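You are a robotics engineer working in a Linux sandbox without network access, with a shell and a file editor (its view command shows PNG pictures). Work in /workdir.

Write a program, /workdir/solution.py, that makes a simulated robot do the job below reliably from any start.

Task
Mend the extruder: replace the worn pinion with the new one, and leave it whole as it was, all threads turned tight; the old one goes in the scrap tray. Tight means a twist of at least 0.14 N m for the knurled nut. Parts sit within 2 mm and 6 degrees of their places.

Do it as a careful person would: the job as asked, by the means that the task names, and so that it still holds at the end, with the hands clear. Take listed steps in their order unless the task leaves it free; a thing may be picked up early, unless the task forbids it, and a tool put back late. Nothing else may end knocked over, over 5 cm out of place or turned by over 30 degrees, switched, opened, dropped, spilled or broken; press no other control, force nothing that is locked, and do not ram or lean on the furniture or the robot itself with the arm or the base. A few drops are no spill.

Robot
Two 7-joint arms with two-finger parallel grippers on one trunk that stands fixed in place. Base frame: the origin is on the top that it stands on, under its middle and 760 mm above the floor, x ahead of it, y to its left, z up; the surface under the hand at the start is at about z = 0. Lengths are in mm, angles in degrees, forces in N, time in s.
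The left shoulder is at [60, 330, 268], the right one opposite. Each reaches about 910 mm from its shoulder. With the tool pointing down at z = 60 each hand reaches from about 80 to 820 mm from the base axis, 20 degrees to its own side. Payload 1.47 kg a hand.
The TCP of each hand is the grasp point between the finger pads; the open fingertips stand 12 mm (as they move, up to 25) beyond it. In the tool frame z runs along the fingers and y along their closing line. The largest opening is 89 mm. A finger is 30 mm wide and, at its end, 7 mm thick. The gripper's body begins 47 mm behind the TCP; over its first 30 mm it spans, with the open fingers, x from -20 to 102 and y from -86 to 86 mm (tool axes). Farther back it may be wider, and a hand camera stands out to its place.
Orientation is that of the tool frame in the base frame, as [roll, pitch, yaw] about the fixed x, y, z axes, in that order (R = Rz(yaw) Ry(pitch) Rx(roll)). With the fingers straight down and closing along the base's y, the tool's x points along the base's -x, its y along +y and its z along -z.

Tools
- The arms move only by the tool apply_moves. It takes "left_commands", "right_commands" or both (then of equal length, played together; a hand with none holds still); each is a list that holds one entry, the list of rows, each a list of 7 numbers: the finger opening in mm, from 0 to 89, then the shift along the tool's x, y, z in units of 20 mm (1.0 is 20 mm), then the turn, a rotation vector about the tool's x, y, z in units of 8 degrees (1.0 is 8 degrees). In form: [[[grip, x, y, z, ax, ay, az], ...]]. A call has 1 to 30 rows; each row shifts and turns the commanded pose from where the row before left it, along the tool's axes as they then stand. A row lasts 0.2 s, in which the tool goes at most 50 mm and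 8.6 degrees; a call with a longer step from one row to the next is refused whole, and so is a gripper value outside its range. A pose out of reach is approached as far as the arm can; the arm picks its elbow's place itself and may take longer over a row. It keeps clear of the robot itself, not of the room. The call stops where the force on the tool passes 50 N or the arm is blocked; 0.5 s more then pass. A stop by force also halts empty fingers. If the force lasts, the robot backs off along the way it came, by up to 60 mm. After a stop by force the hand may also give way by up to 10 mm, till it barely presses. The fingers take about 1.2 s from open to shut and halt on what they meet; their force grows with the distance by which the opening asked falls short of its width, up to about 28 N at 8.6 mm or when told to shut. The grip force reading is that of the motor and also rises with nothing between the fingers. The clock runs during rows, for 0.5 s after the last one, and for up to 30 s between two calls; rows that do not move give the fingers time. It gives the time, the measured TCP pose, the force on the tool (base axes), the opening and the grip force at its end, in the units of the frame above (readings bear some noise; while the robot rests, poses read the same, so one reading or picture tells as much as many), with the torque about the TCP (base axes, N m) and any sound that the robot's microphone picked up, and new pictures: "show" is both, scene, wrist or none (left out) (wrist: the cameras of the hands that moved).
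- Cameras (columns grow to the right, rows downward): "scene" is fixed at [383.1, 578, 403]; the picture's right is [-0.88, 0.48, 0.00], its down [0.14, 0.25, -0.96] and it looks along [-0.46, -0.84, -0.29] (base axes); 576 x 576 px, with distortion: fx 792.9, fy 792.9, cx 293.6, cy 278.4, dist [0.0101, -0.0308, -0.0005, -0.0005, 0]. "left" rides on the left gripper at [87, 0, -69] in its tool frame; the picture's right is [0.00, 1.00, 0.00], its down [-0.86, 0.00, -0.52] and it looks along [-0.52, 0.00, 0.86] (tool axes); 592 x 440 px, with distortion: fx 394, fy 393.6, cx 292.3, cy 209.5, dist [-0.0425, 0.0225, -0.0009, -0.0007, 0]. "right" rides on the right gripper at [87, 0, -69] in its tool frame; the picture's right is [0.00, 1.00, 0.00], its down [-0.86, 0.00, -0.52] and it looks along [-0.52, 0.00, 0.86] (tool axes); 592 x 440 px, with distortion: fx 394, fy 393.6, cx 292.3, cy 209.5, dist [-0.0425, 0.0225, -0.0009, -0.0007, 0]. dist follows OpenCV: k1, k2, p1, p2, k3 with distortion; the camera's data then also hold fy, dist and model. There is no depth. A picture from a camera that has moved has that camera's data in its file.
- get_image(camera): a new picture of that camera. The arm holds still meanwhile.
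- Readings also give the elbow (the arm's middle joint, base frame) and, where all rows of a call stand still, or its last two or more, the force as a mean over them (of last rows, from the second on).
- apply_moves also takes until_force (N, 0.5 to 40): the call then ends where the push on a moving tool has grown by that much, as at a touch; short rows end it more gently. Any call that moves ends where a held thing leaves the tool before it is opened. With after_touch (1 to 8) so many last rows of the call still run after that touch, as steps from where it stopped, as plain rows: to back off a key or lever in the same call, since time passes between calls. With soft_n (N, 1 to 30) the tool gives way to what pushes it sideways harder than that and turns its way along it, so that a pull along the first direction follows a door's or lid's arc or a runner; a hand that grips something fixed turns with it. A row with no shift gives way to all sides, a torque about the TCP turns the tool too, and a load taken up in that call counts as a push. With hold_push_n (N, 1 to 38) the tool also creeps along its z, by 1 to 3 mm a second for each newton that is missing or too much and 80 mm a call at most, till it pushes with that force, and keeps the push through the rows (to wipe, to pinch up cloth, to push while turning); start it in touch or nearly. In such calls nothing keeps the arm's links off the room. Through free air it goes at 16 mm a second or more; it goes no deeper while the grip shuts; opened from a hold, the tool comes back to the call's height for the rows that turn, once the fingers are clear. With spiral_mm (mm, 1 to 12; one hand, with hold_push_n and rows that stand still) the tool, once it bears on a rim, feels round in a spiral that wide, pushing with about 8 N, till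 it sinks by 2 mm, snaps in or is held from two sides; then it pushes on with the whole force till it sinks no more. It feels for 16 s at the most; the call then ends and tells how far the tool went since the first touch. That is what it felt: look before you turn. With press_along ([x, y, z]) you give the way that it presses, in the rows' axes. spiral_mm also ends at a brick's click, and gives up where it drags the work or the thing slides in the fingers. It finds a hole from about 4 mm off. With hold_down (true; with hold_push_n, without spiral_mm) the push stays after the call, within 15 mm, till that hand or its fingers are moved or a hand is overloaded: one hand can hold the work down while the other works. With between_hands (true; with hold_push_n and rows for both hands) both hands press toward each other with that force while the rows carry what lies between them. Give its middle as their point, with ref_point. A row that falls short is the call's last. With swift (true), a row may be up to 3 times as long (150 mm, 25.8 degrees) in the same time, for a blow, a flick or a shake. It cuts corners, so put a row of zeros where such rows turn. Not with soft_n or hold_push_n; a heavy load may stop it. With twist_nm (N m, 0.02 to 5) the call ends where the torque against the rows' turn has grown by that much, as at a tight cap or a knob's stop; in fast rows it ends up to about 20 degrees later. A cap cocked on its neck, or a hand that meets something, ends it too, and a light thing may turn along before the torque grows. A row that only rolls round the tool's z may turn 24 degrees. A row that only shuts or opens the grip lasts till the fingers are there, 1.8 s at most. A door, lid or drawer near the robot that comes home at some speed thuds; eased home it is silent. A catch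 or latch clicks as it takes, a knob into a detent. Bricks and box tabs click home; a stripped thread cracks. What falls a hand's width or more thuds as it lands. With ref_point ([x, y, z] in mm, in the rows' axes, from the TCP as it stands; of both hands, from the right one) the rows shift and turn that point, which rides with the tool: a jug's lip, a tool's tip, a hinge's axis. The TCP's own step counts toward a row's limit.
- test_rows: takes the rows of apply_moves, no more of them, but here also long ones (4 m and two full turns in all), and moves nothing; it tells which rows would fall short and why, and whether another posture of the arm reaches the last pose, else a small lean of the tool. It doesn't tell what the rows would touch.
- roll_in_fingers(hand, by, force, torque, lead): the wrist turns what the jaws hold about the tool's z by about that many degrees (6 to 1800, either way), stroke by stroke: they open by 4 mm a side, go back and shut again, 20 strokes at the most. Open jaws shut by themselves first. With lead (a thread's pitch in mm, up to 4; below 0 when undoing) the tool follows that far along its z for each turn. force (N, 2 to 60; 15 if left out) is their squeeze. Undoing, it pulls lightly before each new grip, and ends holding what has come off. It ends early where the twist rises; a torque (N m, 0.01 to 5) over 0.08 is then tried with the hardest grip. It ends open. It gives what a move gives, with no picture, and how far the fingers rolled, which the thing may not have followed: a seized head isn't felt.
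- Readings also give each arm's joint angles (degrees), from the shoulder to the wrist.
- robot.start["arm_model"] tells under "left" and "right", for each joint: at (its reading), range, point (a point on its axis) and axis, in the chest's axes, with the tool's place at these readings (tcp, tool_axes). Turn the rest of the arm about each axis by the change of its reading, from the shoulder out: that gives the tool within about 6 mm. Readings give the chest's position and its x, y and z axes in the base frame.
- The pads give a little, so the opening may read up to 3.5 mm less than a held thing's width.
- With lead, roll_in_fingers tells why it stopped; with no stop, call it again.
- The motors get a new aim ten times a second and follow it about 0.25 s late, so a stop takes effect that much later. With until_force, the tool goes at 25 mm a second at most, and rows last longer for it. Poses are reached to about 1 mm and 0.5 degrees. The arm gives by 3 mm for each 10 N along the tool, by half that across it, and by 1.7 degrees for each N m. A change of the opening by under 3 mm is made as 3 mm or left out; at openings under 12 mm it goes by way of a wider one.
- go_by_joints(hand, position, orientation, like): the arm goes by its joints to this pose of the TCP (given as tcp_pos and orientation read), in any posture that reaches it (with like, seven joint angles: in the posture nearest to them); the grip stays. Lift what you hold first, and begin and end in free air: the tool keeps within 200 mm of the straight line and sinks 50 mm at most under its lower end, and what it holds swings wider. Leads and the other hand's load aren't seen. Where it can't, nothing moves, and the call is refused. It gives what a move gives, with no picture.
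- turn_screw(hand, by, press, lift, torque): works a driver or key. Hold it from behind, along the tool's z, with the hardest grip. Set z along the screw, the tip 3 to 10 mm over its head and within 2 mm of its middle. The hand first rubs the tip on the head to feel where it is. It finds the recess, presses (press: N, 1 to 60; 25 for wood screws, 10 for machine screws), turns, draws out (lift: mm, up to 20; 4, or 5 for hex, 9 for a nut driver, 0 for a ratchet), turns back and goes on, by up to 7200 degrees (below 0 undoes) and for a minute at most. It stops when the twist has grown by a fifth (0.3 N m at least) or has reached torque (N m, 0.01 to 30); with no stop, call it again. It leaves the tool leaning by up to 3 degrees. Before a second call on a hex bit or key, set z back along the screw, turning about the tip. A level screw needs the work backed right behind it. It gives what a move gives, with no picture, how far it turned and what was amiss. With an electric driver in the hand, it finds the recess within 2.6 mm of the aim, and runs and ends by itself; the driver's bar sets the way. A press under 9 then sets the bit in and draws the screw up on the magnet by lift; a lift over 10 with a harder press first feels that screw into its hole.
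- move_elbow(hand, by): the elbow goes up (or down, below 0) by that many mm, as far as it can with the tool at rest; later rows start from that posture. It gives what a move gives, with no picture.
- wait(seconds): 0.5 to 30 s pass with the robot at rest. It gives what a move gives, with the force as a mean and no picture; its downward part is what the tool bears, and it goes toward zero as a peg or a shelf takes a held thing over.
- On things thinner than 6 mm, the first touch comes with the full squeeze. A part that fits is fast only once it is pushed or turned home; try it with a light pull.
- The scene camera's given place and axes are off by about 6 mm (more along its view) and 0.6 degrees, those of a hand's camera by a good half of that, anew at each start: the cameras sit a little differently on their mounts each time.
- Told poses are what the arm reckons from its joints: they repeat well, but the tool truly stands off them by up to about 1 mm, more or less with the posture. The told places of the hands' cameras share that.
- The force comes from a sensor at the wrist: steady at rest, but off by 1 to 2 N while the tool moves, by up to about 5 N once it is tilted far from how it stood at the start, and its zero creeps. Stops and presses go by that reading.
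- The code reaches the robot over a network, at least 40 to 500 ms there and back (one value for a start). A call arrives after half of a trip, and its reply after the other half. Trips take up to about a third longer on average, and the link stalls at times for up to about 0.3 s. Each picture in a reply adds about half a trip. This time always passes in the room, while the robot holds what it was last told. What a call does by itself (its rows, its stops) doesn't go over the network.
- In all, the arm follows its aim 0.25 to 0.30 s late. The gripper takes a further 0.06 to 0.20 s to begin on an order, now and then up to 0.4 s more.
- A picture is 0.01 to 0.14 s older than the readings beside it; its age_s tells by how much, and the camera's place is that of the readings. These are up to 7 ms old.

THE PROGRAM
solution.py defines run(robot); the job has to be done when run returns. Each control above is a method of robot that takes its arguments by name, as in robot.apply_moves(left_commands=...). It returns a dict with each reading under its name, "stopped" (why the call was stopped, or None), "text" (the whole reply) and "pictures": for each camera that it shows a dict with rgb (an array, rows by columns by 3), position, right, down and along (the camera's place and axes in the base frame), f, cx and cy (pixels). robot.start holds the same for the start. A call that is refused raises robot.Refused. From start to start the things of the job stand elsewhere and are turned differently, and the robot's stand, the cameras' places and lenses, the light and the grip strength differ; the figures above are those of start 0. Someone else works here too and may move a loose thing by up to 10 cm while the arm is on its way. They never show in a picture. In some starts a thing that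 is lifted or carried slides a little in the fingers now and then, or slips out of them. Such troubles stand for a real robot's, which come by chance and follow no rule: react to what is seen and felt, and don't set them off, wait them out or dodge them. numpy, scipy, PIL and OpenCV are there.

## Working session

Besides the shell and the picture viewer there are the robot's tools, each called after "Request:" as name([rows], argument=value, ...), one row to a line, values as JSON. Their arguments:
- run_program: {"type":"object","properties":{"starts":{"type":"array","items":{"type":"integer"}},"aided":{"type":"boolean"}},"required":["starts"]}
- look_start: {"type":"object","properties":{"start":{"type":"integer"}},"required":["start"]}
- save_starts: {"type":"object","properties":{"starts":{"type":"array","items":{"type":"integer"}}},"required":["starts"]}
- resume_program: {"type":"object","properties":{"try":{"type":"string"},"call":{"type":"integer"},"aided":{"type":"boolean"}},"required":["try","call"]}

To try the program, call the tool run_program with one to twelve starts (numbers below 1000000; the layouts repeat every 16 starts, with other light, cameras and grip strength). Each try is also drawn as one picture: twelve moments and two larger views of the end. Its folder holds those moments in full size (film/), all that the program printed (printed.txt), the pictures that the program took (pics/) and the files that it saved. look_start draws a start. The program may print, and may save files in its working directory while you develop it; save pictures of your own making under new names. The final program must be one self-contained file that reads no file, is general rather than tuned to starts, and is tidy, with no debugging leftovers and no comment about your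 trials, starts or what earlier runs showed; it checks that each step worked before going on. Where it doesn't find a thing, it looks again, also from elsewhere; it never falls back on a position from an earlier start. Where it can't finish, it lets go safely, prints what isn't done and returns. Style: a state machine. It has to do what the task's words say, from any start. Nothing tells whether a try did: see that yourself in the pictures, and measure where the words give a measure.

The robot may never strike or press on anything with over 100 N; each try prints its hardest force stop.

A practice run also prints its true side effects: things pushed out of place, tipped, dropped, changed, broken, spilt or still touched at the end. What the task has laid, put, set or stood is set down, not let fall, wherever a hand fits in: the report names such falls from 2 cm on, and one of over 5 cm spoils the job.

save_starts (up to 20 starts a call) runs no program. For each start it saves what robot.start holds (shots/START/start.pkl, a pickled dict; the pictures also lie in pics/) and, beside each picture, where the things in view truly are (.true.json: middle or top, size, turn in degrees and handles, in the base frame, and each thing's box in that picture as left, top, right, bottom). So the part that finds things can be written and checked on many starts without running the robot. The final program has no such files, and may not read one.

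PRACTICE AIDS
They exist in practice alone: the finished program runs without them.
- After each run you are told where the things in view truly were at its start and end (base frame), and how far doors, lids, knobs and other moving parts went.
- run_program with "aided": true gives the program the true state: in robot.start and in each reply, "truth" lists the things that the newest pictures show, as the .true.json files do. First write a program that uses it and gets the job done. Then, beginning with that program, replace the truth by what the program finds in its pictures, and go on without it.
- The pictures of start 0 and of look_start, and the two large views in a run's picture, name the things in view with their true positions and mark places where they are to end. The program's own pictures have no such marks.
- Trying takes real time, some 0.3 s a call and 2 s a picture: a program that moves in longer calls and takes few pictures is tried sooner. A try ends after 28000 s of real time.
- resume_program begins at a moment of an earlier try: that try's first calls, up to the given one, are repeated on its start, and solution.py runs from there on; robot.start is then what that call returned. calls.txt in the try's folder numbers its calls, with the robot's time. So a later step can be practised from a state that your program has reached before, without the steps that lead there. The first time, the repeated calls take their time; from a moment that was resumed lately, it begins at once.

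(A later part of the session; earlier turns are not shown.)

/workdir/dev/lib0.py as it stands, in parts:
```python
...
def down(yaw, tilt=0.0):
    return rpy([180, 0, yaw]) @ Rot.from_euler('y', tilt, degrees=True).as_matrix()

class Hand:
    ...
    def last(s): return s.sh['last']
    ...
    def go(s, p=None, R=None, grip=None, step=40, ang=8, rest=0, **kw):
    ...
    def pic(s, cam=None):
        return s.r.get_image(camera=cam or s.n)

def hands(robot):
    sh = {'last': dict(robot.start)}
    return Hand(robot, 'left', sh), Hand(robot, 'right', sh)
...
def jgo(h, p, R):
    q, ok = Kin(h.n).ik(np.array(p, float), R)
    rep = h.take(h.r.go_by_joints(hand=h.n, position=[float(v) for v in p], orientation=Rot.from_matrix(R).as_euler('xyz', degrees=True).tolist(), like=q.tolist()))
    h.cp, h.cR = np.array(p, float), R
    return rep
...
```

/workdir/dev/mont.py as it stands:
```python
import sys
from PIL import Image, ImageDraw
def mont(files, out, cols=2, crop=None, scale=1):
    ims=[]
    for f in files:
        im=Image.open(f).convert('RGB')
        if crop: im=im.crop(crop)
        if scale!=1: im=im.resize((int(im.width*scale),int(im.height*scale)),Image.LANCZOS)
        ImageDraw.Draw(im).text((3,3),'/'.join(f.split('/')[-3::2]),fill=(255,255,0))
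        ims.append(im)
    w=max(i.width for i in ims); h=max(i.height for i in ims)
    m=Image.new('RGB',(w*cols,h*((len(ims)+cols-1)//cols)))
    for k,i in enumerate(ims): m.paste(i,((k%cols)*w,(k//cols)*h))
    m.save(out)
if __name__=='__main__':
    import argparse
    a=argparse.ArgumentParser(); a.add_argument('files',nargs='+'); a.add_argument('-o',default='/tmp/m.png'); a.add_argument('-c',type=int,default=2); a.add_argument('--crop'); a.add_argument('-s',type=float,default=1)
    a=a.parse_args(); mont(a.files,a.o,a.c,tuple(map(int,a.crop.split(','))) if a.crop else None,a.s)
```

```bash
cd /workdir; d=$(ls -d runs/* | tail -n 1); echo $d; cat $d/printed.txt | cut -c1-220 | head -42
```

```text
runs/012_start0
 t 470.7 p [132.4, -43.7, 110.8] o [179.9, 0.1, 134.7] F [1.0, 2.4, 0.4] T [0.01, -0.05, -0.03] w 21.1 28.0 
0 t 473.9 p [132.2, -43.8, 109.8] o [-179.9, -0.1, -45.0] F [0.7, 0.3, -2.2] T [0.03, 0.01, 0.02] w 21.1 28.1 
knurle[132,-43,87]91/0 body[132,-73,45]-90/0 None
1 t 481.1 p [132.2, -43.9, 110.1] o [180.0, 0.0, -45.1] F [1.1, 1.2, 0.5] T [0.11, 0.06, 0.0] w 21.1 27.5 
knurle[132,-44,88]-90/1 body[132,-74,45]-90/1 None
2 t 488.0 p [132.4, -43.5, 111.0] o [-179.8, 0.2, -45.2] F [1.1, 3.3, 0.3] T [0.13, -0.15, -0.01] w 21.1 27.5 
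knurle[132,-44,87]90/1 body[132,-74,45]-90/1 None
3 t 494.1 p [132.5, -43.7, 110.9] o [-179.7, 0.0, -45.2] F [0.4, 1.9, 0.5] T [0.02, -0.02, 0.02] w 21.1 28.3 
knurle[132,-44,87]-89/0 body[132,-73,45]-91/0 None
4 t 500.7 p [132.4, -43.8, 110.9] o [-180.0, 0.2, -45.0] F [-0.2, 2.5, 0.2] T [0.17, 0.0, 0.02] w 21.1 27.7 
knurle[132,-44,86]91/1 body[132,-74,45]-90/1 None
5 t 506.6 p [132.1, -43.9, 111.0] o [-179.8, 0.2, -45.2] F [0.2, 2.3, 0.3] T [-0.01, 0.01, 0.01] w 21.1 27.4 
knurle[132,-44,86]-89/1 body[132,-74,45]-90/1 None
6 t 513.6 p [132.5, -43.6, 111.0] o [-179.7, 0.1, -45.1] F [0.4, 3.1, 2.2] T [-0.01, -0.06, 0.03] w 21.1 28.0 
knurle[132,-44,85]92/1 body[132,-73,45]-90/0 None
7 t 519.3 p [131.8, -43.4, 110.0] o [-180.0, -0.1, -44.9] F [0.7, 0.6, 0.6] T [-0.08, 0.14, 0.01] w 21.1 28.2 
knurle[132,-44,85]-88/0 body[132,-73,45]-90/0 None
8 t 525.0 p [131.9, -43.3, 110.1] o [180.0, 0.1, -44.9] F [0.8, 2.3, 0.7] T [0.02, 0.02, 0.03] w 21.1 27.5 
knurle[132,-44,84]92/0 body[132,-73,45]-90/0 None
9 t 533.5 p [131.8, -43.6, 110.1] o [-179.9, -0.1, -45.0] F [1.3, 1.8, 0.2] T [0.13, -0.01, -0.01] w 21.1 27.9 
knurle[132,-44,84]-89/1 body[132,-74,45]-90/1 None
10 t 542.2 p [131.7, -43.4, 110.0] o [-180.0, 0.0, -45.0] F [2.0, 2.4, 0.0] T [0.04, 0.06, 0.02] w 21.1 27.5 
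knurle[132,-43,83]91/0 body[132,-73,45]-90/0 None
11 t 551.1 p [132.1, -43.1, 110.1] o [-179.9, 0.2, -41.5] F [0.9, 1.2, 0.2] T [-0.12, 0.08, -0.12] w 21.1 28.0 
knurle[131,-43,83]-85/0 body[132,-73,45]-89/0 stopped in row 18 (right hand): the torque grew by the amount asked; the commanded pose is now the measured one
fine t 552.7 p [132.6, -43.2, 110.1] o [-179.7, 0.1, -44.7] F [2.4, 1.3, 0.3] T [-0.07, 0.06, 0.09] w 21.1 27.8 
knurle[132,-43,83]-89/0 body[132,-73,45]-91/0 {'stopped': None, 't': 552.7}
fine t 554.3 p [132.7, -43.1, 109.6] o [-179.8, -0.1, -48.8] F [1.6, 1.8, 0.2] T [0.05, 0.0, 0.14] w 21.1 28.0 
knurle[132,-43,83]-93/0 body[132,-73,45]-91/0 {'stopped': None, 't': 554.3}
fine t 555.9 p [132.7, -43.1, 109.7] o [-180.0, 0.0, -52.8] F [1.7, 0.8, 0.4] T [-0.01, 0.14, 0.18] w 21.1 27.9 
knurle[132,-43,83]-97/0 body[132,-73,45]-91/0 {'stopped': None, 't': 555.9}
fine t 557.5 p [132.6, -43.3, 109.8] o [-179.9, 0.1, -56.6] F [1.6, 0.7, 0.2] T [0.02, 0.02, 0.18] w 21.1 27.7 
knurle[132,-43,83]-100/0 body[132,-73,45]-91/0 {'stopped': None, 't': 557.5}
fine t 559.2 p [132.7, -43.1, 109.6] o [-179.9, 0.2, -60.8] F [0.8, 0.1, 0.4] T [-0.08, 0.08, 0.25] w 21.1 28.0 
knurle[132,-43,83]-104/0 body[132,-73,45]-91/0 {'stopped': None, 't': 559.2}
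fine t 560.8 p [132.7, -43.2, 109.7] o [-179.9, 0.1, -64.9] F [1.8, 1.6, 0.2] T [-0.04, 0.06, 0.24] w 21.6 27.7 
knurle[132,-43,83]-106/0 body[132,-73,45]-91/0 {'stopped': None, 't': 560.8}
fine t 562.4 p [132.7, -43.1, 109.7] o [-180.0, 0.1, -68.9] F [1.4, 0.3, 0.5] T [-0.08, 0.18, 0.31] w 21.6 28.4 
knurle[132,-43,83]-109/0 body[132,-73,45]-91/0 {'stopped': None, 't': 562.4}
fine t 564.0 p [132.6, -43.2, 109.8] o [-179.8, 0.2, -72.6] F [1.0, 1.0, 0.1] T [-0.05, 0.04, 0.28] w 21.6 28.0 
knurle[132,-43,83]-112/0 body[132,-73,45]-91/0 {'stopped': None, 't': 564.0}
fine t 565.6 p [132.8, -43.2, 109.7] o [180.0, 0.0, -76.6] F [2.0, 1.6, 0.4] T [-0.06, 0.06, 0.22] w 22.0 28.0 
```

```bash
cd /workdir
cat > dev/e9.py <<'EOF'
CAMP = np.array([87., 0, -69])
def view(cam, yaw, tilt):
    R = down(yaw, tilt)
    return np.array(cam, float) - R @ CAMP, R
def run(robot):
    L, R = hands(robot)
    out = []; seen = {}
    def snap(h, tag):
        rep = h.pic()
        for t in rep['truth']: seen[t['name']] = t
        out.append(dict(tag=tag, hand=h.n, pic=rep['pictures'][h.n], p=h.p, R=h.R, w=h.w, truth=rep['truth'], J=h.last[h.n + '_joint angles']))
        e = np.linalg.norm(h.p - h.cp)
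        if e > 2: print(tag, 'short', e, h.last[h.n + '_joint angles'])
    jgo(R, [340, -370, 330], down(0))
    jgo(L, *view((250, 130, 380), -20, 12)); snap(L, 's0')
    L.go(*view((290, -10, 350), 0, 10)); snap(L, 's1')
    L.go(*view((230, -150, 370), -20, 15)); snap(L, 's2')
    L.go(*view((120, -130, 370), -90, 22)); snap(L, 's3')
    ye = seen['extruder cover']['centre'][1]
    for k, (yaw, tilt, off, z) in enumerate(((-135, 0, -25, 150), (-90, 0, -20, 140), (-45, 12, -10, 150), (0, 0, -25, 140), (45, 0, -25, 150))):
        Rr = down(yaw, tilt); c = np.array([132 + off * np.cos(np.radians(yaw)), ye + off * np.sin(np.radians(yaw)), z])
        if k == 0: L.go([132, ye, 220], Rr)
        L.go(c, Rr); snap(L, f'c{k}')
    L.go([160, ye, 220], down(0))
    if 'pinion' in seen:
        p = np.array(seen['pinion']['centre']); h = L
        if np.hypot(p[0] - 60, p[1] - 330) < 230:
            jgo(L, [340, 370, 330], down(0)); jgo(R, [180, 0, 260], down(0)); h = R
        for k, yaw in enumerate((0, -60 if p[1] < 0 else 60)):
            h.go([p[0] - 20 * np.cos(np.radians(yaw)) * (p[0] > 100), p[1] - 20 * np.sin(np.radians(yaw)), 150], down(yaw)); snap(h, f'p{k}')
    print(seen.get('pinion'))
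    pickle.dump(out, open('views.pkl', 'wb'))
EOF
cat dev/lib0.py dev/e9.py > solution.py
```

```text
(no output)
```

Request:
run_program(starts=[10,14], aided=true)

```text
start 10: the program ran to its end; ended at 35 s after 25 calls; force stops 0; side effects: none; picture: runs/013_start10/film.png
truly, at the start (base frame, mm): idler roller middle [132.0, -36.0, 58.0], turned -90.0 degrees; extruder cover middle [132.0, -23.0, 72.0], turned -90.0 degrees; knurled nut middle [132.0, 7.0, 83.0], turned -90.0 degrees; knurled nut middle [132.0, -53.0, 83.0], turned -90.0 degrees; worn pinion middle [132.0, -20.0, 59.0], turned -90.0 degrees; scrap top [129.0, -163.0, 4.0], turned -115.0 degrees; bench power supply middle [481.0, -260.0, 75.0], turned -90.0 degrees; bench power supply power switch middle [398.0, -300.0, 64.0], turned to -12.0 degrees (shut -12.0, open 12.0); bench power supply volts dial middle [394.0, -238.0, 62.0], turned to 0.0 degrees (shut 0.0, open 270.0); cell charger test button middle [440.0, -125.0, 38.0], slid to -0.0 (shut 0.0, open 3.0); cell charger power switch middle [445.0, -148.0, 16.0], turned to -12.0 degrees (shut -12.0, open 12.0); black test lead middle [362.0, -199.0, 15.0]; red test lead middle [361.0, -321.0, 15.0]; soldering station power switch middle [310.0, 196.0, 59.0], turned to -12.0 degrees (shut -12.0, open 12.0); small monitor power switch middle [565.0, 145.0, 109.0], turned to -12.0 degrees (shut -12.0, open 12.0); cell charger middle [485.0, -95.0, 21.0], turned -90.0 degrees
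truly, at the end (base frame, mm): idler roller middle [132.0, -36.0, 58.0], turned -90.0 degrees; pinion middle [175.0, 104.0, 9.0], turned -54.0 degrees; extruder cover middle [132.0, -23.0, 72.0], turned -90.0 degrees; knurled nut middle [132.0, 7.0, 83.0], turned -90.0 degrees; knurled nut middle [132.0, -53.0, 83.0], turned -90.0 degrees; worn pinion middle [132.0, -20.0, 59.0], turned -90.0 degrees; scrap top [129.0, -163.0, 4.0], turned -115.0 degrees; extruder body middle [132.0, -23.0, 45.0], turned -90.0 degrees; solder reel middle [262.0, 140.0, 36.0], turned -90.0 degrees; driver board middle [255.0, 40.0, 4.0], turned -82.0 degrees; soldering station power switch middle [310.0, 196.0, 59.0], turned to -12.0 degrees (shut -12.0, open 12.0); lithium cell middle [248.0, -81.0, 9.0], turned -85.0 degrees; soldering station heat dial middle [306.0, 234.0, 28.0], turned to 0.0 degrees (shut 0.0, open 180.0); plywood tag middle [345.0, 30.0, 3.0], turned -96.0 degrees; lithium cell middle [311.0, -91.0, 9.0], turned -85.0 degrees; bench power supply power switch middle [398.0, -300.0, 64.0], turned to -12.0 degrees (shut -12.0, open 12.0)
truly, parts that move: bench power supply power switch turns from -12 (shut) to 12 (open) degrees: -12 at the start, -12 to -12 on the way, -12 at the end; bench power supply volts dial turns from 0 (shut) to 270 (open) degrees: 0 at the start, 0 to 0 on the way, 0 at the end; cell charger test button slides from 0 (shut) to 3 (open) mm: -0 at the start, -0 to -0 on the way, -0 at the end; cell charger power switch turns from -12 (shut) to 12 (open) degrees: -12 at the start, -12 to -12 on the way, -12 at the end; soldering station power switch turns from -12 (shut) to 12 (open) degrees: -12 at the start, -12 to -12 on the way,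 -12 at the end; small monitor power switch turns from -12 (shut) to 12 (open) degrees: -12 at the start, -12 to -12 on the way, -12 at the end; reflow hot plate start button slides from 0 (shut) to 3 (open) mm: -0 at the start, -0 to -0 on the way, -0 at the end; reflow hot plate power switch turns from -12 (shut) to 12 (open) degrees: -12 at the start, -12 to -12 on the way, -12 at the end
{'name': 'pinion', 'centre': [175.0, 104.0, 9.0], 'size': [16.0, 16.0, 17.0], 'yaw': -54.0, 'tilt': 0, 'foot_top_z': [0.0, 17.0]}

start 14: the program ran to its end; ended at 37 s after 25 calls; force stops 0; side effects: none; picture: runs/013_start14/film.png
truly, at the start (base frame, mm): idler roller middle [132.0, -36.0, 58.0], turned -90.0 degrees; pinion middle [47.0, -60.0, 9.0], turned 45.0 degrees; extruder cover middle [132.0, -23.0, 72.0], turned -90.0 degrees; knurled nut middle [132.0, 7.0, 83.0], turned -90.0 degrees; knurled nut middle [132.0, -53.0, 83.0], turned -90.0 degrees; worn pinion middle [132.0, -20.0, 59.0], turned -90.0 degrees; scrap top [78.0, -147.0, 4.0], turned -60.0 degrees; small monitor power switch middle [565.0, 145.0, 109.0], turned to -12.0 degrees (shut -12.0, open 12.0); charger front sprung contact middle [485.0, -63.0, 32.0], slid to -0.0 (shut 0.0, open 7.0); charger rear sprung contact middle [525.0, -63.0, 32.0], slid to -0.0 (shut 0.0, open 7.0); cell charger test button middle [440.0, -125.0, 38.0], slid to -0.0 (shut 0.0, open 3.0); bench power supply power switch middle [398.0, -300.0, 64.0], turned to -12.0 degrees (shut -12.0, open 12.0); bench power supply middle [481.0, -260.0, 75.0], turned -90.0 degrees; cell charger middle [485.0, -95.0, 21.0], turned -90.0 degrees; drill charging dock middle [485.0, 45.0, 12.0],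 turned -90.0 degrees; fume extractor rotor middle [533.0, -610.0, 108.0], turned to -0.0 degrees (shut 0.0, open 360.0)
truly, at the end (base frame, mm): idler roller middle [132.0, -36.0, 58.0], turned -90.0 degrees; pinion middle [47.0, -60.0, 9.0], turned 45.0 degrees; extruder cover middle [132.0, -23.0, 72.0], turned -90.0 degrees; knurled nut middle [132.0, 7.0, 83.0], turned -90.0 degrees; knurled nut middle [132.0, -53.0, 83.0], turned -90.0 degrees; worn pinion middle [132.0, -20.0, 59.0], turned -90.0 degrees; scrap top [78.0, -147.0, 4.0], turned -60.0 degrees; extruder body middle [132.0, -23.0, 45.0], turned -90.0 degrees; scrap tray middle [78.0, -147.0, 11.0], turned -60.0 degrees; flux brush middle [215.0, -160.0, 10.0], turned -90.0 degrees; lithium cell middle [248.0, -81.0, 9.0], turned -85.0 degrees; driver board middle [255.0, 40.0, 4.0], turned -82.0 degrees; bench power supply power switch middle [398.0, -300.0, 64.0], turned to -12.0 degrees (shut -12.0, open 12.0); test cradle clamp middle [300.0, -193.0, 87.0], turned to 105.0 degrees (shut 0.0, open 105.0); lithium cell middle [311.0, -91.0, 9.0], turned -85.0 degrees; bench power supply volts dial middle [394.0, -238.0, 62.0], turned to 0.0 degrees (shut 0.0, open 270.0)
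truly, parts that move: small monitor power switch turns from -12 (shut) to 12 (open) degrees: -12 at the start, -12 to -12 on the way, -12 at the end; charger front sprung contact slides from 0 (shut) to 7 (open) mm: -0 at the start, -0 to -0 on the way, -0 at the end; charger rear sprung contact slides from 0 (shut) to 7 (open) mm: -0 at the start, -0 to -0 on the way, -0 at the end; cell charger test button slides from 0 (shut) to 3 (open) mm: -0 at the start, -0 to -0 on the way, -0 at the end; bench power supply power switch turns from -12 (shut) to 12 (open) degrees: -12 at the start, -12 to -12 on the way, -12 at the end; fume extractor rotor turns from 0 (shut) to 360 (open) degrees: -0 at the start, -0 to -0 on the way, -0 at the end; bench power supply volts dial turns from 0 (shut) to 270 (open) degrees: 0 at the start, 0 to 0 on the way, 0 at the end; test cradle clamp turns from 0 (shut) to 105 (open) degrees: 105 at the start, 105 to 105 on the way, 105 at the end
{'name': 'pinion', 'centre': [47.0, -60.0, 9.0], 'size': [16.0, 16.0, 17.0], 'yaw': 45.0, 'tilt': 0, 'foot_top_z': [0.0, 17.0]}
```

```bash
cd /workdir; d=$(ls -d runs/* | tail -n 1); ls $d; python3 dev/mont.py $(ls $d/pics/*left.png | grep -v 000_) -c 3 -s 0.75
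```

```text
calls.txt
film
film.png
pics
printed.txt
solution.py
views.pkl
```

View /tmp/m.png

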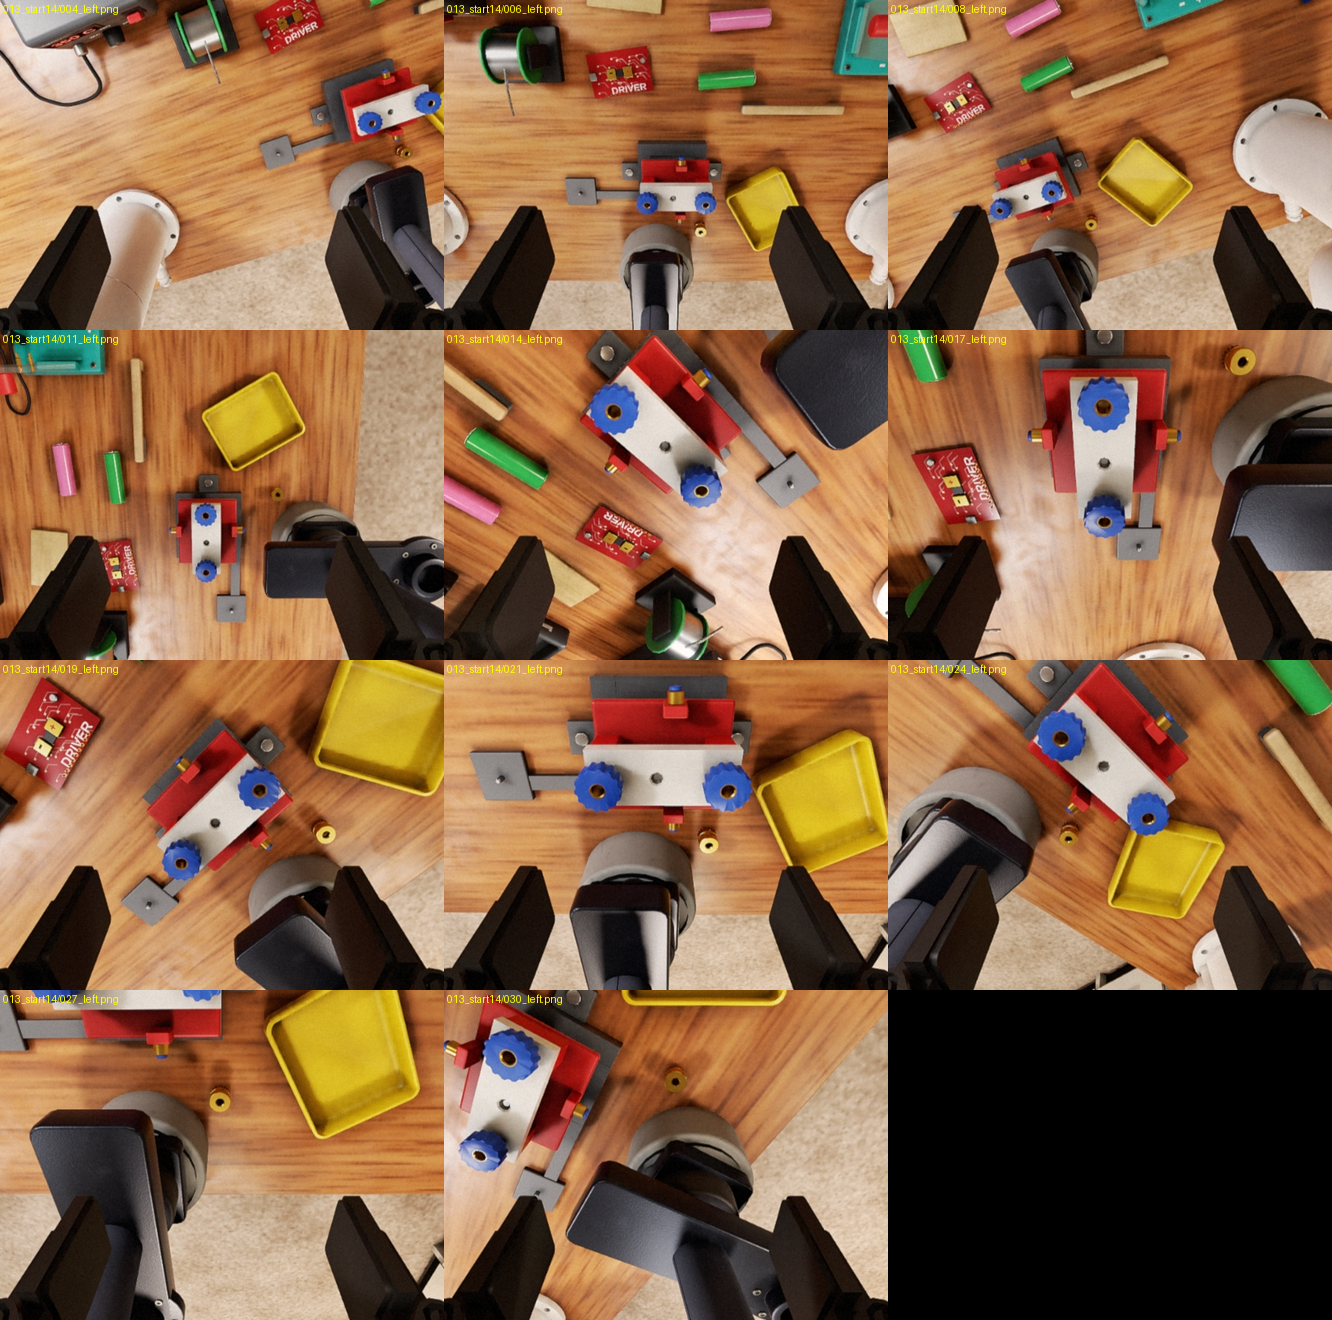

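Request:
run_program(starts=[96,97,98,99,100,101,102,103,104,105,107,108], aided=true)

```text
start 96: the program ran to its end; ended at 36 s after 25 calls; force stops 0; side effects: none; picture: runs/014_start96/film.png
truly, at the start (base frame, mm): idler roller middle [132.0, -86.0, 58.0], turned -90.0 degrees; pinion middle [199.0, -37.0, 9.0], turned 158.0 degrees; extruder cover middle [132.0, -73.0, 72.0], turned -90.0 degrees; knurled nut middle [132.0, -43.0, 83.0], turned -90.0 degrees; knurled nut middle [132.0, -103.0, 83.0], turned -90.0 degrees; reflow hot plate start button middle [411.0, -508.0, 23.0], slid to -0.0 (shut 0.0, open 3.0); reflow hot plate power switch middle [410.0, -542.0, 22.0], turned to -12.0 degrees (shut -12.0, open 12.0); fume extractor rotor middle [533.0, -660.0, 108.0], turned to -0.0 degrees (shut 0.0, open 360.0); wire reel middle [370.0, -580.0, 14.0], turned -90.0 degrees; bench power supply power switch middle [398.0, -350.0, 64.0], turned to -12.0 degrees (shut -12.0, open 12.0); reflow hot plate middle [490.0, -490.0, 32.0], turned -90.0 degrees; blinker board middle [300.0, -480.0, 4.0], turned -102.0 degrees; heat gun middle [325.0, -785.0, 97.0], turned -90.0 degrees; wire reel middle [365.0, -650.0, 14.0], turned -50.0 degrees; red test lead middle [361.0, -371.0, 15.0]; sensor board middle [235.0, -460.0, 4.0], turned -85.0 degrees
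truly, at the end (base frame, mm): idler roller middle [132.0, -86.0, 58.0], turned -90.0 degrees; pinion middle [199.0, -37.0, 9.0], turned 158.0 degrees; extruder cover middle [132.0, -73.0, 72.0], turned -90.0 degrees; knurled nut middle [132.0, -43.0, 83.0], turned -90.0 degrees; knurled nut middle [132.0, -103.0, 83.0], turned -90.0 degrees; worn pinion middle [132.0, -70.0, 59.0], turned -90.0 degrees; scrap top [51.0, -197.0, 4.0], turned -80.0 degrees; extruder body middle [132.0, -73.0, 45.0], turned -90.0 degrees; driver board middle [255.0, -10.0, 4.0], turned -82.0 degrees; solder reel middle [262.0, 90.0, 36.0], turned -90.0 degrees; lithium cell middle [248.0, -131.0, 9.0], turned -85.0 degrees; plywood tag middle [345.0, -20.0, 3.0], turned -96.0 degrees; lithium cell middle [311.0, -141.0, 9.0], turned -85.0 degrees; soldering station power switch middle [310.0, 146.0, 59.0], turned to -12.0 degrees (shut -12.0, open 12.0); flux brush middle [215.0, -210.0, 10.0], turned -90.0 degrees; test cradle clamp middle [300.0, -243.0, 87.0], turned to 105.0 degrees (shut 0.0, open 105.0)
truly, parts that move: reflow hot plate start button slides from 0 (shut) to 3 (open) mm: -0 at the start, -0 to -0 on the way, -0 at the end; reflow hot plate power switch turns from -12 (shut) to 12 (open) degrees: -12 at the start, -12 to -12 on the way, -12 at the end; fume extractor rotor turns from 0 (shut) to 360 (open) degrees: -0 at the start, -0 to -0 on the way, -0 at the end; bench power supply power switch turns from -12 (shut) to 12 (open) degrees: -12 at the start, -12 to -12 on the way, -12 at the end; test cradle clamp turns from 0 (shut) to 105 (open) degrees: 105 at the start, 105 to 105 on the way, 105 at the end; bench power supply volts dial turns from 0 (shut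) to 270 (open) degrees: 0 at the start, 0 to 0 on the way, 0 at the end; soldering station power switch turns from -12 (shut) to 12 (open) degrees: -12 at the start, -12 to -12 on the way, -12 at the end; soldering station heat dial turns from 0 (shut) to 180 (open) degrees: 0 at the start, 0 to 0 on the way, 0 at the end
{'name': 'pinion', 'centre': [199.0, -37.0, 9.0], 'size': [16.0, 16.0, 17.0], 'yaw': 158.0, 'tilt': 0, 'foot_top_z': [0.0, 17.0]}

start 97: the program ran to its end; ended at 35 s after 25 calls; force stops 0; side effects: none; picture: runs/014_start97/film.png
truly, at the start (base frame, mm): idler roller middle [132.0, -36.0, 58.0], turned -90.0 degrees; pinion middle [171.0, 100.0, 9.0], turned -36.0 degrees; extruder cover middle [132.0, -23.0, 72.0], turned -90.0 degrees; knurled nut middle [132.0, 7.0, 83.0], turned -90.0 degrees; knurled nut middle [132.0, -53.0, 83.0], turned -90.0 degrees; worn pinion middle [132.0, -20.0, 59.0], turned -90.0 degrees; scrap top [24.0, -114.0, 4.0], turned -94.0 degrees; test cradle clamp middle [300.0, -193.0, 87.0], turned to 105.0 degrees (shut 0.0, open 105.0); small monitor power switch middle [565.0, 145.0, 109.0], turned to -12.0 degrees (shut -12.0, open 12.0); soldering station power switch middle [310.0, 196.0, 59.0], turned to -12.0 degrees (shut -12.0, open 12.0); soldering station middle [374.0, 240.0, 45.0], turned -90.0 degrees; bench power supply volts dial middle [394.0, -238.0, 62.0], turned to 0.0 degrees (shut 0.0, open 270.0); solder reel middle [262.0, 140.0, 36.0], turned -90.0 degrees; bench power supply power switch middle [398.0, -300.0, 64.0], turned to -12.0 degrees (shut -12.0, open 12.0); soldering station heat dial middle [306.0, 234.0, 28.0], turned to 0.0 degrees (shut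 0.0, open 180.0); plywood tag middle [345.0, 30.0, 3.0], turned -96.0 degrees
truly, at the end (base frame, mm): idler roller middle [132.0, -36.0, 58.0], turned -90.0 degrees; pinion middle [171.0, 100.0, 9.0], turned -36.0 degrees; extruder cover middle [132.0, -23.0, 72.0], turned -90.0 degrees; knurled nut middle [132.0, 7.0, 83.0], turned -90.0 degrees; knurled nut middle [132.0, -53.0, 83.0], turned -90.0 degrees; worn pinion middle [132.0, -20.0, 59.0], turned -90.0 degrees; scrap top [24.0, -114.0, 4.0], turned -94.0 degrees; extruder body middle [132.0, -23.0, 45.0], turned -90.0 degrees; solder reel middle [262.0, 140.0, 36.0], turned -90.0 degrees; driver board middle [255.0, 40.0, 4.0], turned -82.0 degrees; soldering station power switch middle [310.0, 196.0, 59.0], turned to -12.0 degrees (shut -12.0, open 12.0); lithium cell middle [248.0, -81.0, 9.0], turned -85.0 degrees; plywood tag middle [345.0, 30.0, 3.0], turned -96.0 degrees; soldering station heat dial middle [306.0, 234.0, 28.0], turned to 0.0 degrees (shut 0.0, open 180.0); lithium cell middle [311.0, -91.0, 9.0], turned -85.0 degrees; scrap tray middle [24.0, -114.0, 11.0], turned -94.0 degrees
truly, parts that move: test cradle clamp turns from 0 (shut) to 105 (open) degrees: 105 at the start, 105 to 105 on the way, 105 at the end; small monitor power switch turns from -12 (shut) to 12 (open) degrees: -12 at the start, -12 to -12 on the way, -12 at the end; soldering station power switch turns from -12 (shut) to 12 (open) degrees: -12 at the start, -12 to -12 on the way, -12 at the end; bench power supply volts dial turns from 0 (shut) to 270 (open) degrees: 0 at the start, 0 to 0 on the way, 0 at the end; bench power supply power switch turns from -12 (shut) to 12 (open) degrees: -12 at the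 start, -12 to -12 on the way, -12 at the end; soldering station heat dial turns from 0 (shut) to 180 (open) degrees: 0 at the start, 0 to 0 on the way, 0 at the end
{'name': 'pinion', 'centre': [171.0, 100.0, 9.0], 'size': [16.0, 16.0, 17.0], 'yaw': -36.0, 'tilt': 0, 'foot_top_z': [0.0, 17.0]}

start 98: the program ran to its end; ended at 33 s after 25 calls; force stops 0; side effects: none; picture: runs/014_start98/film.png
truly, at the start (base frame, mm): idler roller middle [132.0, -136.0, 58.0], turned -90.0 degrees; pinion middle [178.0, -18.0, 9.0], turned -119.0 degrees; extruder cover middle [132.0, -123.0, 72.0], turned -90.0 degrees; knurled nut middle [132.0, -93.0, 83.0], turned -90.0 degrees; knurled nut middle [132.0, -153.0, 83.0], turned -90.0 degrees; worn pinion middle [132.0, -120.0, 59.0], turned -90.0 degrees; scrap top [18.0, -184.0, 4.0], turned -96.0 degrees; bench power supply power switch middle [398.0, -400.0, 64.0], turned to -12.0 degrees (shut -12.0, open 12.0); bench power supply volts dial middle [394.0, -338.0, 62.0], turned to 0.0 degrees (shut 0.0, open 270.0); bench power supply middle [481.0, -360.0, 75.0], turned -90.0 degrees; test cradle clamp middle [300.0, -293.0, 87.0], turned to 105.0 degrees (shut 0.0, open 105.0); red banana plug middle [343.0, -380.0, 33.0], turned -90.0 degrees; small monitor power switch middle [565.0, 45.0, 109.0], turned to -12.0 degrees (shut -12.0, open 12.0); black banana plug middle [343.0, -340.0, 33.0], turned -90.0 degrees; red test lead middle [361.0, -421.0, 15.0]; plywood tag middle [345.0, -70.0, 3.0], turned -96.0 degrees
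truly, at the end (base frame, mm): idler roller middle [132.0, -136.0, 58.0], turned -90.0 degrees; pinion middle [178.0, -18.0, 9.0], turned -119.0 degrees; extruder cover middle [132.0, -123.0, 72.0], turned -90.0 degrees; knurled nut middle [132.0, -93.0, 83.0], turned -90.0 degrees; knurled nut middle [132.0, -153.0, 83.0], turned -90.0 degrees; worn pinion middle [132.0, -120.0, 59.0], turned -90.0 degrees; scrap top [18.0, -184.0, 4.0], turned -96.0 degrees; extruder body middle [132.0, -123.0, 45.0], turned -90.0 degrees; solder reel middle [262.0, 40.0, 36.0], turned -90.0 degrees; driver board middle [255.0, -60.0, 4.0], turned -82.0 degrees; soldering station power switch middle [310.0, 96.0, 59.0], turned to -12.0 degrees (shut -12.0, open 12.0); soldering station heat dial middle [306.0, 134.0, 28.0], turned to 0.0 degrees (shut 0.0, open 180.0); lithium cell middle [248.0, -181.0, 9.0], turned -85.0 degrees; test cradle clamp middle [300.0, -293.0, 87.0], turned to 105.0 degrees (shut 0.0, open 105.0); plywood tag middle [345.0, -70.0, 3.0], turned -96.0 degrees; scrap tray middle [18.0, -184.0, 11.0], turned -96.0 degrees
truly, parts that move: bench power supply power switch turns from -12 (shut) to 12 (open) degrees: -12 at the start, -12 to -12 on the way, -12 at the end; bench power supply volts dial turns from 0 (shut) to 270 (open) degrees: 0 at the start, 0 to 0 on the way, 0 at the end; test cradle clamp turns from 0 (shut) to 105 (open) degrees: 105 at the start, 105 to 105 on the way, 105 at the end; small monitor power switch turns from -12 (shut) to 12 (open) degrees: -12 at the start, -12 to -12 on the way, -12 at the end; soldering station power switch turns from -12 (shut) to 12 (open) degrees: -12 at the start, -12 to -12 on the way, -12 at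 the end; charger front sprung contact slides from 0 (shut) to 7 (open) mm: -0 at the start, -0 to -0 on the way, -0 at the end; soldering station heat dial turns from 0 (shut) to 180 (open) degrees: 0 at the start, 0 to 0 on the way, 0 at the end
c0 short 14.13737823621757 [80.4, -4.1, -2.3, 134.8, 3.3, 45.2, -49.4]
c1 short 13.59742622704754 [78.6, -3.6, 2.2, 135.9, 3.1, 43.3, -1.7]
c2 short 13.402172956915189 [74.5, -6.7, 10.1, 140.0, -10.7, 34.9, 58.0]
c3 short 12.965338406690364 [72.3, 0.0, 11.6, 131.5, 2.9, 44.2, 91.3]
c4 short 14.016447568952886 [71.1, 1.8, 11.8, 127.2, 2.1, 46.6, 136.1]
p0 short 24.142286552851626 [67.7, -20.8, 8.6, 151.8, 8.0, 44.8, 80.0]
p1 short 26.939966282355652 [77.7, -24.1, -3.5, 154.7, 1.7, 45.2, 22.6]
{'name': 'pinion', 'centre': [178.0, -18.0, 9.0], 'size': [16.0, 16.0, 17.0], 'yaw': -119.0, 'tilt': 0, 'foot_top_z': [0.0, 17.0]}

start 99: the program ran to its end; ended at 40 s after 27 calls; force stops 0; side effects: none; picture: runs/014_start99/film.png
truly, at the start (base frame, mm): pinion middle [89.0, 197.0, 9.0], turned -153.0 degrees; extruder cover middle [132.0, -23.0, 72.0], turned -90.0 degrees; knurled nut middle [132.0, 7.0, 83.0], turned -90.0 degrees; knurled nut middle [132.0, -53.0, 83.0], turned -90.0 degrees; worn pinion middle [132.0, -20.0, 59.0], turned -90.0 degrees; scrap top [30.0, -118.0, 4.0], turned 12.0 degrees; soldering station power switch middle [310.0, 196.0, 59.0], turned to -12.0 degrees (shut -12.0, open 12.0); test cradle clamp middle [300.0, -193.0, 87.0], turned to 105.0 degrees (shut 0.0, open 105.0); bench power supply volts dial middle [394.0, -238.0, 62.0], turned to 0.0 degrees (shut 0.0, open 270.0); bench power supply power switch middle [398.0, -300.0, 64.0], turned to -12.0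 degrees (shut -12.0, open 12.0); bench power supply middle [481.0, -260.0, 75.0], turned -90.0 degrees; soldering station middle [374.0, 240.0, 45.0], turned -90.0 degrees; small monitor power switch middle [565.0, 145.0, 109.0], turned to -12.0 degrees (shut -12.0, open 12.0); solder reel middle [262.0, 140.0, 36.0], turned -90.0 degrees; soldering station heat dial middle [306.0, 234.0, 28.0], turned to 0.0 degrees (shut 0.0, open 180.0); black banana plug middle [343.0, -240.0, 33.0], turned -90.0 degrees
truly, at the end (base frame, mm): pinion middle [89.0, 197.0, 9.0], turned -153.0 degrees; extruder cover middle [132.0, -23.0, 72.0], turned -90.0 degrees; knurled nut middle [132.0, 7.0, 83.0], turned -90.0 degrees; knurled nut middle [132.0, -53.0, 83.0], turned -90.0 degrees; worn pinion middle [132.0, -20.0, 59.0], turned -90.0 degrees; scrap top [30.0, -118.0, 4.0], turned 12.0 degrees; extruder body middle [132.0, -23.0, 45.0], turned -90.0 degrees; solder reel middle [262.0, 140.0, 36.0], turned -90.0 degrees; soldering station power switch middle [310.0, 196.0, 59.0], turned to -12.0 degrees (shut -12.0, open 12.0); driver board middle [255.0, 40.0, 4.0], turned -82.0 degrees; soldering station heat dial middle [306.0, 234.0, 28.0], turned to 0.0 degrees (shut 0.0, open 180.0); lithium cell middle [248.0, -81.0, 9.0], turned -85.0 degrees; soldering station middle [374.0, 240.0, 45.0], turned -90.0 degrees; iron cord middle [304.0, 478.0, 35.0]; scrap tray middle [30.0, -118.0, 11.0], turned 12.0 degrees; lithium cell middle [311.0, -91.0, 9.0], turned -85.0 degrees
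truly, parts that move: soldering station power switch turns from -12 (shut) to 12 (open) degrees: -12 at the start, -12 to -12 on the way, -12 at the end; test cradle clamp turns from 0 (shut) to 105 (open) degrees: 105 at the start, 105 to 105 on the way, 105 at the end; bench power supply volts dial turns from 0 (shut) to 270 (open) degrees: 0 at the start, 0 to 0 on the way, 0 at the end; bench power supply power switch turns from -12 (shut) to 12 (open) degrees: -12 at the start, -12 to -12 on the way, -12 at the end; small monitor power switch turns from -12 (shut) to 12 (open) degrees: -12 at the start, -12 to -12 on the way, -12 at the end; soldering station heat dial turns from 0 (shut) to 180 (open) degrees: 0 at the start, 0 to 0 on the way, 0 at the end
p0 short 84.68984590846767 [70.1, 1.2, 12.5, 122.4, -0.5, 56.6, 82.7]
p1 short 72.00674747775152 [70.1, 1.0, 12.4, 122.5, -0.4, 56.5, 82.6]
{'name': 'pinion', 'centre': [89.0, 197.0, 9.0], 'size': [16.0, 16.0, 17.0], 'yaw': -153.0, 'tilt': 0, 'foot_top_z': [0.0, 17.0]}

start 100: the program ran to its end; ended at 38 s after 25 calls; force stops 0; side effects: none; picture: runs/014_start100/film.png
truly, at the start (base frame, mm): idler roller middle [132.0, -36.0, 58.0], turned -90.0 degrees; pinion middle [74.0, 54.0, 8.0], turned -87.0 degrees; extruder cover middle [132.0, -23.0, 72.0], turned -90.0 degrees; knurled nut middle [132.0, 7.0, 83.0], turned -90.0 degrees; knurled nut middle [132.0, -53.0, 83.0], turned -90.0 degrees; worn pinion middle [132.0, -20.0, 59.0], turned -90.0 degrees; scrap top [107.0, -147.0, 4.0], turned -54.0 degrees; bench power supply power switch middle [398.0, -300.0, 64.0], turned to -12.0 degrees (shut -12.0, open 12.0); small monitor power switch middle [565.0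, 145.0, 109.0], turned to -12.0 degrees (shut -12.0, open 12.0); bench power supply volts dial middle [394.0, -238.0, 62.0], turned to 0.0 degrees (shut 0.0, open 270.0); bench power supply middle [481.0, -260.0, 75.0], turned -90.0 degrees; plywood tag middle [345.0, 30.0, 3.0], turned -96.0 degrees; test cradle clamp middle [300.0, -193.0, 87.0], turned to 105.0 degrees (shut 0.0, open 105.0); charger front sprung contact middle [485.0, -63.0, 32.0], slid to -0.0 (shut 0.0, open 7.0); soldering station power switch middle [310.0, 196.0, 59.0], turned to -12.0 degrees (shut -12.0, open 12.0); drill charging dock middle [485.0, 45.0, 12.0], turned -90.0 degrees
truly, at the end (base frame, mm): idler roller middle [132.0, -36.0, 58.0], turned -90.0 degrees; pinion middle [74.0, 54.0, 8.0], turned -87.0 degrees; extruder cover middle [132.0, -23.0, 72.0], turned -90.0 degrees; knurled nut middle [132.0, 7.0, 83.0], turned -90.0 degrees; knurled nut middle [132.0, -53.0, 83.0], turned -90.0 degrees; worn pinion middle [132.0, -20.0, 59.0], turned -90.0 degrees; scrap top [107.0, -147.0, 4.0], turned -54.0 degrees; extruder body middle [132.0, -23.0, 45.0], turned -90.0 degrees; driver board middle [255.0, 40.0, 4.0], turned -82.0 degrees; scrap tray middle [107.0, -147.0, 11.0], turned -54.0 degrees; lithium cell middle [248.0, -81.0, 9.0], turned -85.0 degrees; solder reel middle [262.0, 140.0, 36.0], turned -90.0 degrees; flux brush middle [215.0, -160.0, 10.0], turned -90.0 degrees; bench power supply power switch middle [398.0, -300.0, 64.0], turned to -12.0 degrees (shut -12.0, open 12.0); bench power supply volts dial middle [394.0, -238.0, 62.0], turned to 0.0 degrees (shut 0.0, open 270.0); test cradle clamp middle [300.0, -193.0, 87.0], turned to 105.0 degrees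 (shut 0.0, open 105.0)
truly, parts that move: bench power supply power switch turns from -12 (shut) to 12 (open) degrees: -12 at the start, -12 to -12 on the way, -12 at the end; small monitor power switch turns from -12 (shut) to 12 (open) degrees: -12 at the start, -12 to -12 on the way, -12 at the end; bench power supply volts dial turns from 0 (shut) to 270 (open) degrees: 0 at the start, 0 to 0 on the way, 0 at the end; test cradle clamp turns from 0 (shut) to 105 (open) degrees: 105 at the start, 105 to 105 on the way, 105 at the end; charger front sprung contact slides from 0 (shut) to 7 (open) mm: -0 at the start, -0 to -0 on the way, -0 at the end; soldering station power switch turns from -12 (shut) to 12 (open) degrees: -12 at the start, -12 to -12 on the way, -12 at the end; cell charger test button slides from 0 (shut) to 3 (open) mm: -0 at the start, -0 to -0 on the way, -0 at the end; charger rear sprung contact slides from 0 (shut) to 7 (open) mm: -0 at the start, -0 to -0 on the way, -0 at the end
{'name': 'pinion', 'centre': [74.0, 54.0, 8.0], 'size': [16.0, 16.0, 17.0], 'yaw': -87.0, 'tilt': 90, 'foot_top_z': [-2.0, 18.0]}

start 101: the program ran to its end; ended at 31 s after 25 calls; force stops 0; side effects: none; picture: runs/014_start101/film.png
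truly, at the start (base frame, mm): idler roller middle [132.0, -36.0, 58.0], turned -90.0 degrees; extruder cover middle [132.0, -23.0, 72.0], turned -90.0 degrees; knurled nut middle [132.0, 7.0, 83.0], turned -90.0 degrees; knurled nut middle [132.0, -53.0, 83.0], turned -90.0 degrees; worn pinion middle [132.0, -20.0, 59.0], turned -90.0 degrees; scrap top [26.0, -159.0, 4.0], turned -109.0 degrees; small monitor power switch middle [565.0, 145.0, 109.0], turned to -12.0 degrees (shut -12.0, open 12.0); drill charging dock middle [485.0, 45.0, 12.0], turned -90.0 degrees; charger front sprung contact middle [485.0, -63.0, 32.0], slid to -0.0 (shut 0.0, open 7.0); bench power supply power switch middle [398.0, -300.0, 64.0], turned to -12.0 degrees (shut -12.0, open 12.0); test cradle clamp middle [300.0, -193.0, 87.0], turned to 105.0 degrees (shut 0.0, open 105.0); soldering station power switch middle [310.0, 196.0, 59.0], turned to -12.0 degrees (shut -12.0, open 12.0); charger rear sprung contact middle [525.0, -63.0, 32.0], slid to -0.0 (shut 0.0, open 7.0); soldering station middle [374.0, 240.0, 45.0], turned -90.0 degrees; bench power supply volts dial middle [394.0, -238.0, 62.0], turned to 0.0 degrees (shut 0.0, open 270.0); plywood tag middle [345.0, 30.0, 3.0], turned -96.0 degrees
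truly, at the end (base frame, mm): idler roller middle [132.0, -36.0, 58.0], turned -90.0 degrees; pinion middle [101.0, 57.0, 14.0], turned 68.0 degrees; extruder cover middle [132.0, -23.0, 72.0], turned -90.0 degrees; knurled nut middle [132.0, 7.0, 83.0], turned -90.0 degrees; knurled nut middle [132.0, -53.0, 83.0], turned -90.0 degrees; worn pinion middle [132.0, -20.0, 59.0], turned -90.0 degrees; scrap top [26.0, -159.0, 4.0], turned -109.0 degrees; extruder body middle [132.0, -23.0, 45.0], turned -90.0 degrees; driver board middle [255.0, 40.0, 4.0], turned -82.0 degrees; solder reel middle [262.0, 140.0, 36.0], turned -90.0 degrees; lithium cell middle [248.0, -81.0, 9.0], turned -85.0 degrees; scrap tray middle [26.0, -159.0, 11.0], turned -109.0 degrees; flux brush middle [215.0, -160.0, 10.0], turned -90.0 degrees; bench power supply power switch middle [398.0, -300.0, 64.0], turned to -12.0 degrees (shut -12.0, open 12.0); soldering station power switch middle [310.0, 196.0, 59.0], turned to -12.0 degrees (shut -12.0, open 12.0); lithium cell middle [311.0, -91.0, 9.0], turned -85.0 degrees
truly, parts that move: small monitor power switch turns from -12 (shut) to 12 (open) degrees: -12 at the start, -12 to -12 on the way, -12 at the end; charger front sprung contact slides from 0 (shut) to 7 (open) mm: -0 at the start, -0 to -0 on the way, -0 at the end; bench power supply power switch turns from -12 (shut) to 12 (open) degrees: -12 at the start, -12 to -12 on the way, -12 at the end; test cradle clamp turns from 0 (shut) to 105 (open) degrees: 105 at the start, 105 to 105 on the way, 105 at the end; soldering station power switch turns from -12 (shut) to 12 (open) degrees: -12 at the start, -12 to -12 on the way, -12 at the end; charger rear sprung contact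 slides from 0 (shut) to 7 (open) mm: -0 at the start, -0 to -0 on the way, -0 at the end; bench power supply volts dial turns from 0 (shut) to 270 (open) degrees: 0 at the start, 0 to 0 on the way, 0 at the end; soldering station heat dial turns from 0 (shut) to 180 (open) degrees: 0 at the start, 0 to 0 on the way, 0 at the end
{'name': 'pinion', 'centre': [101.0, 57.0, 14.0], 'size': [16.0, 16.0, 17.0], 'yaw': 68.0, 'tilt': 0, 'foot_top_z': [5.0, 22.0]}

start 102: the program ran to its end; ended at 37 s after 27 calls; force stops 0; side effects: none; picture: runs/014_start102/film.png
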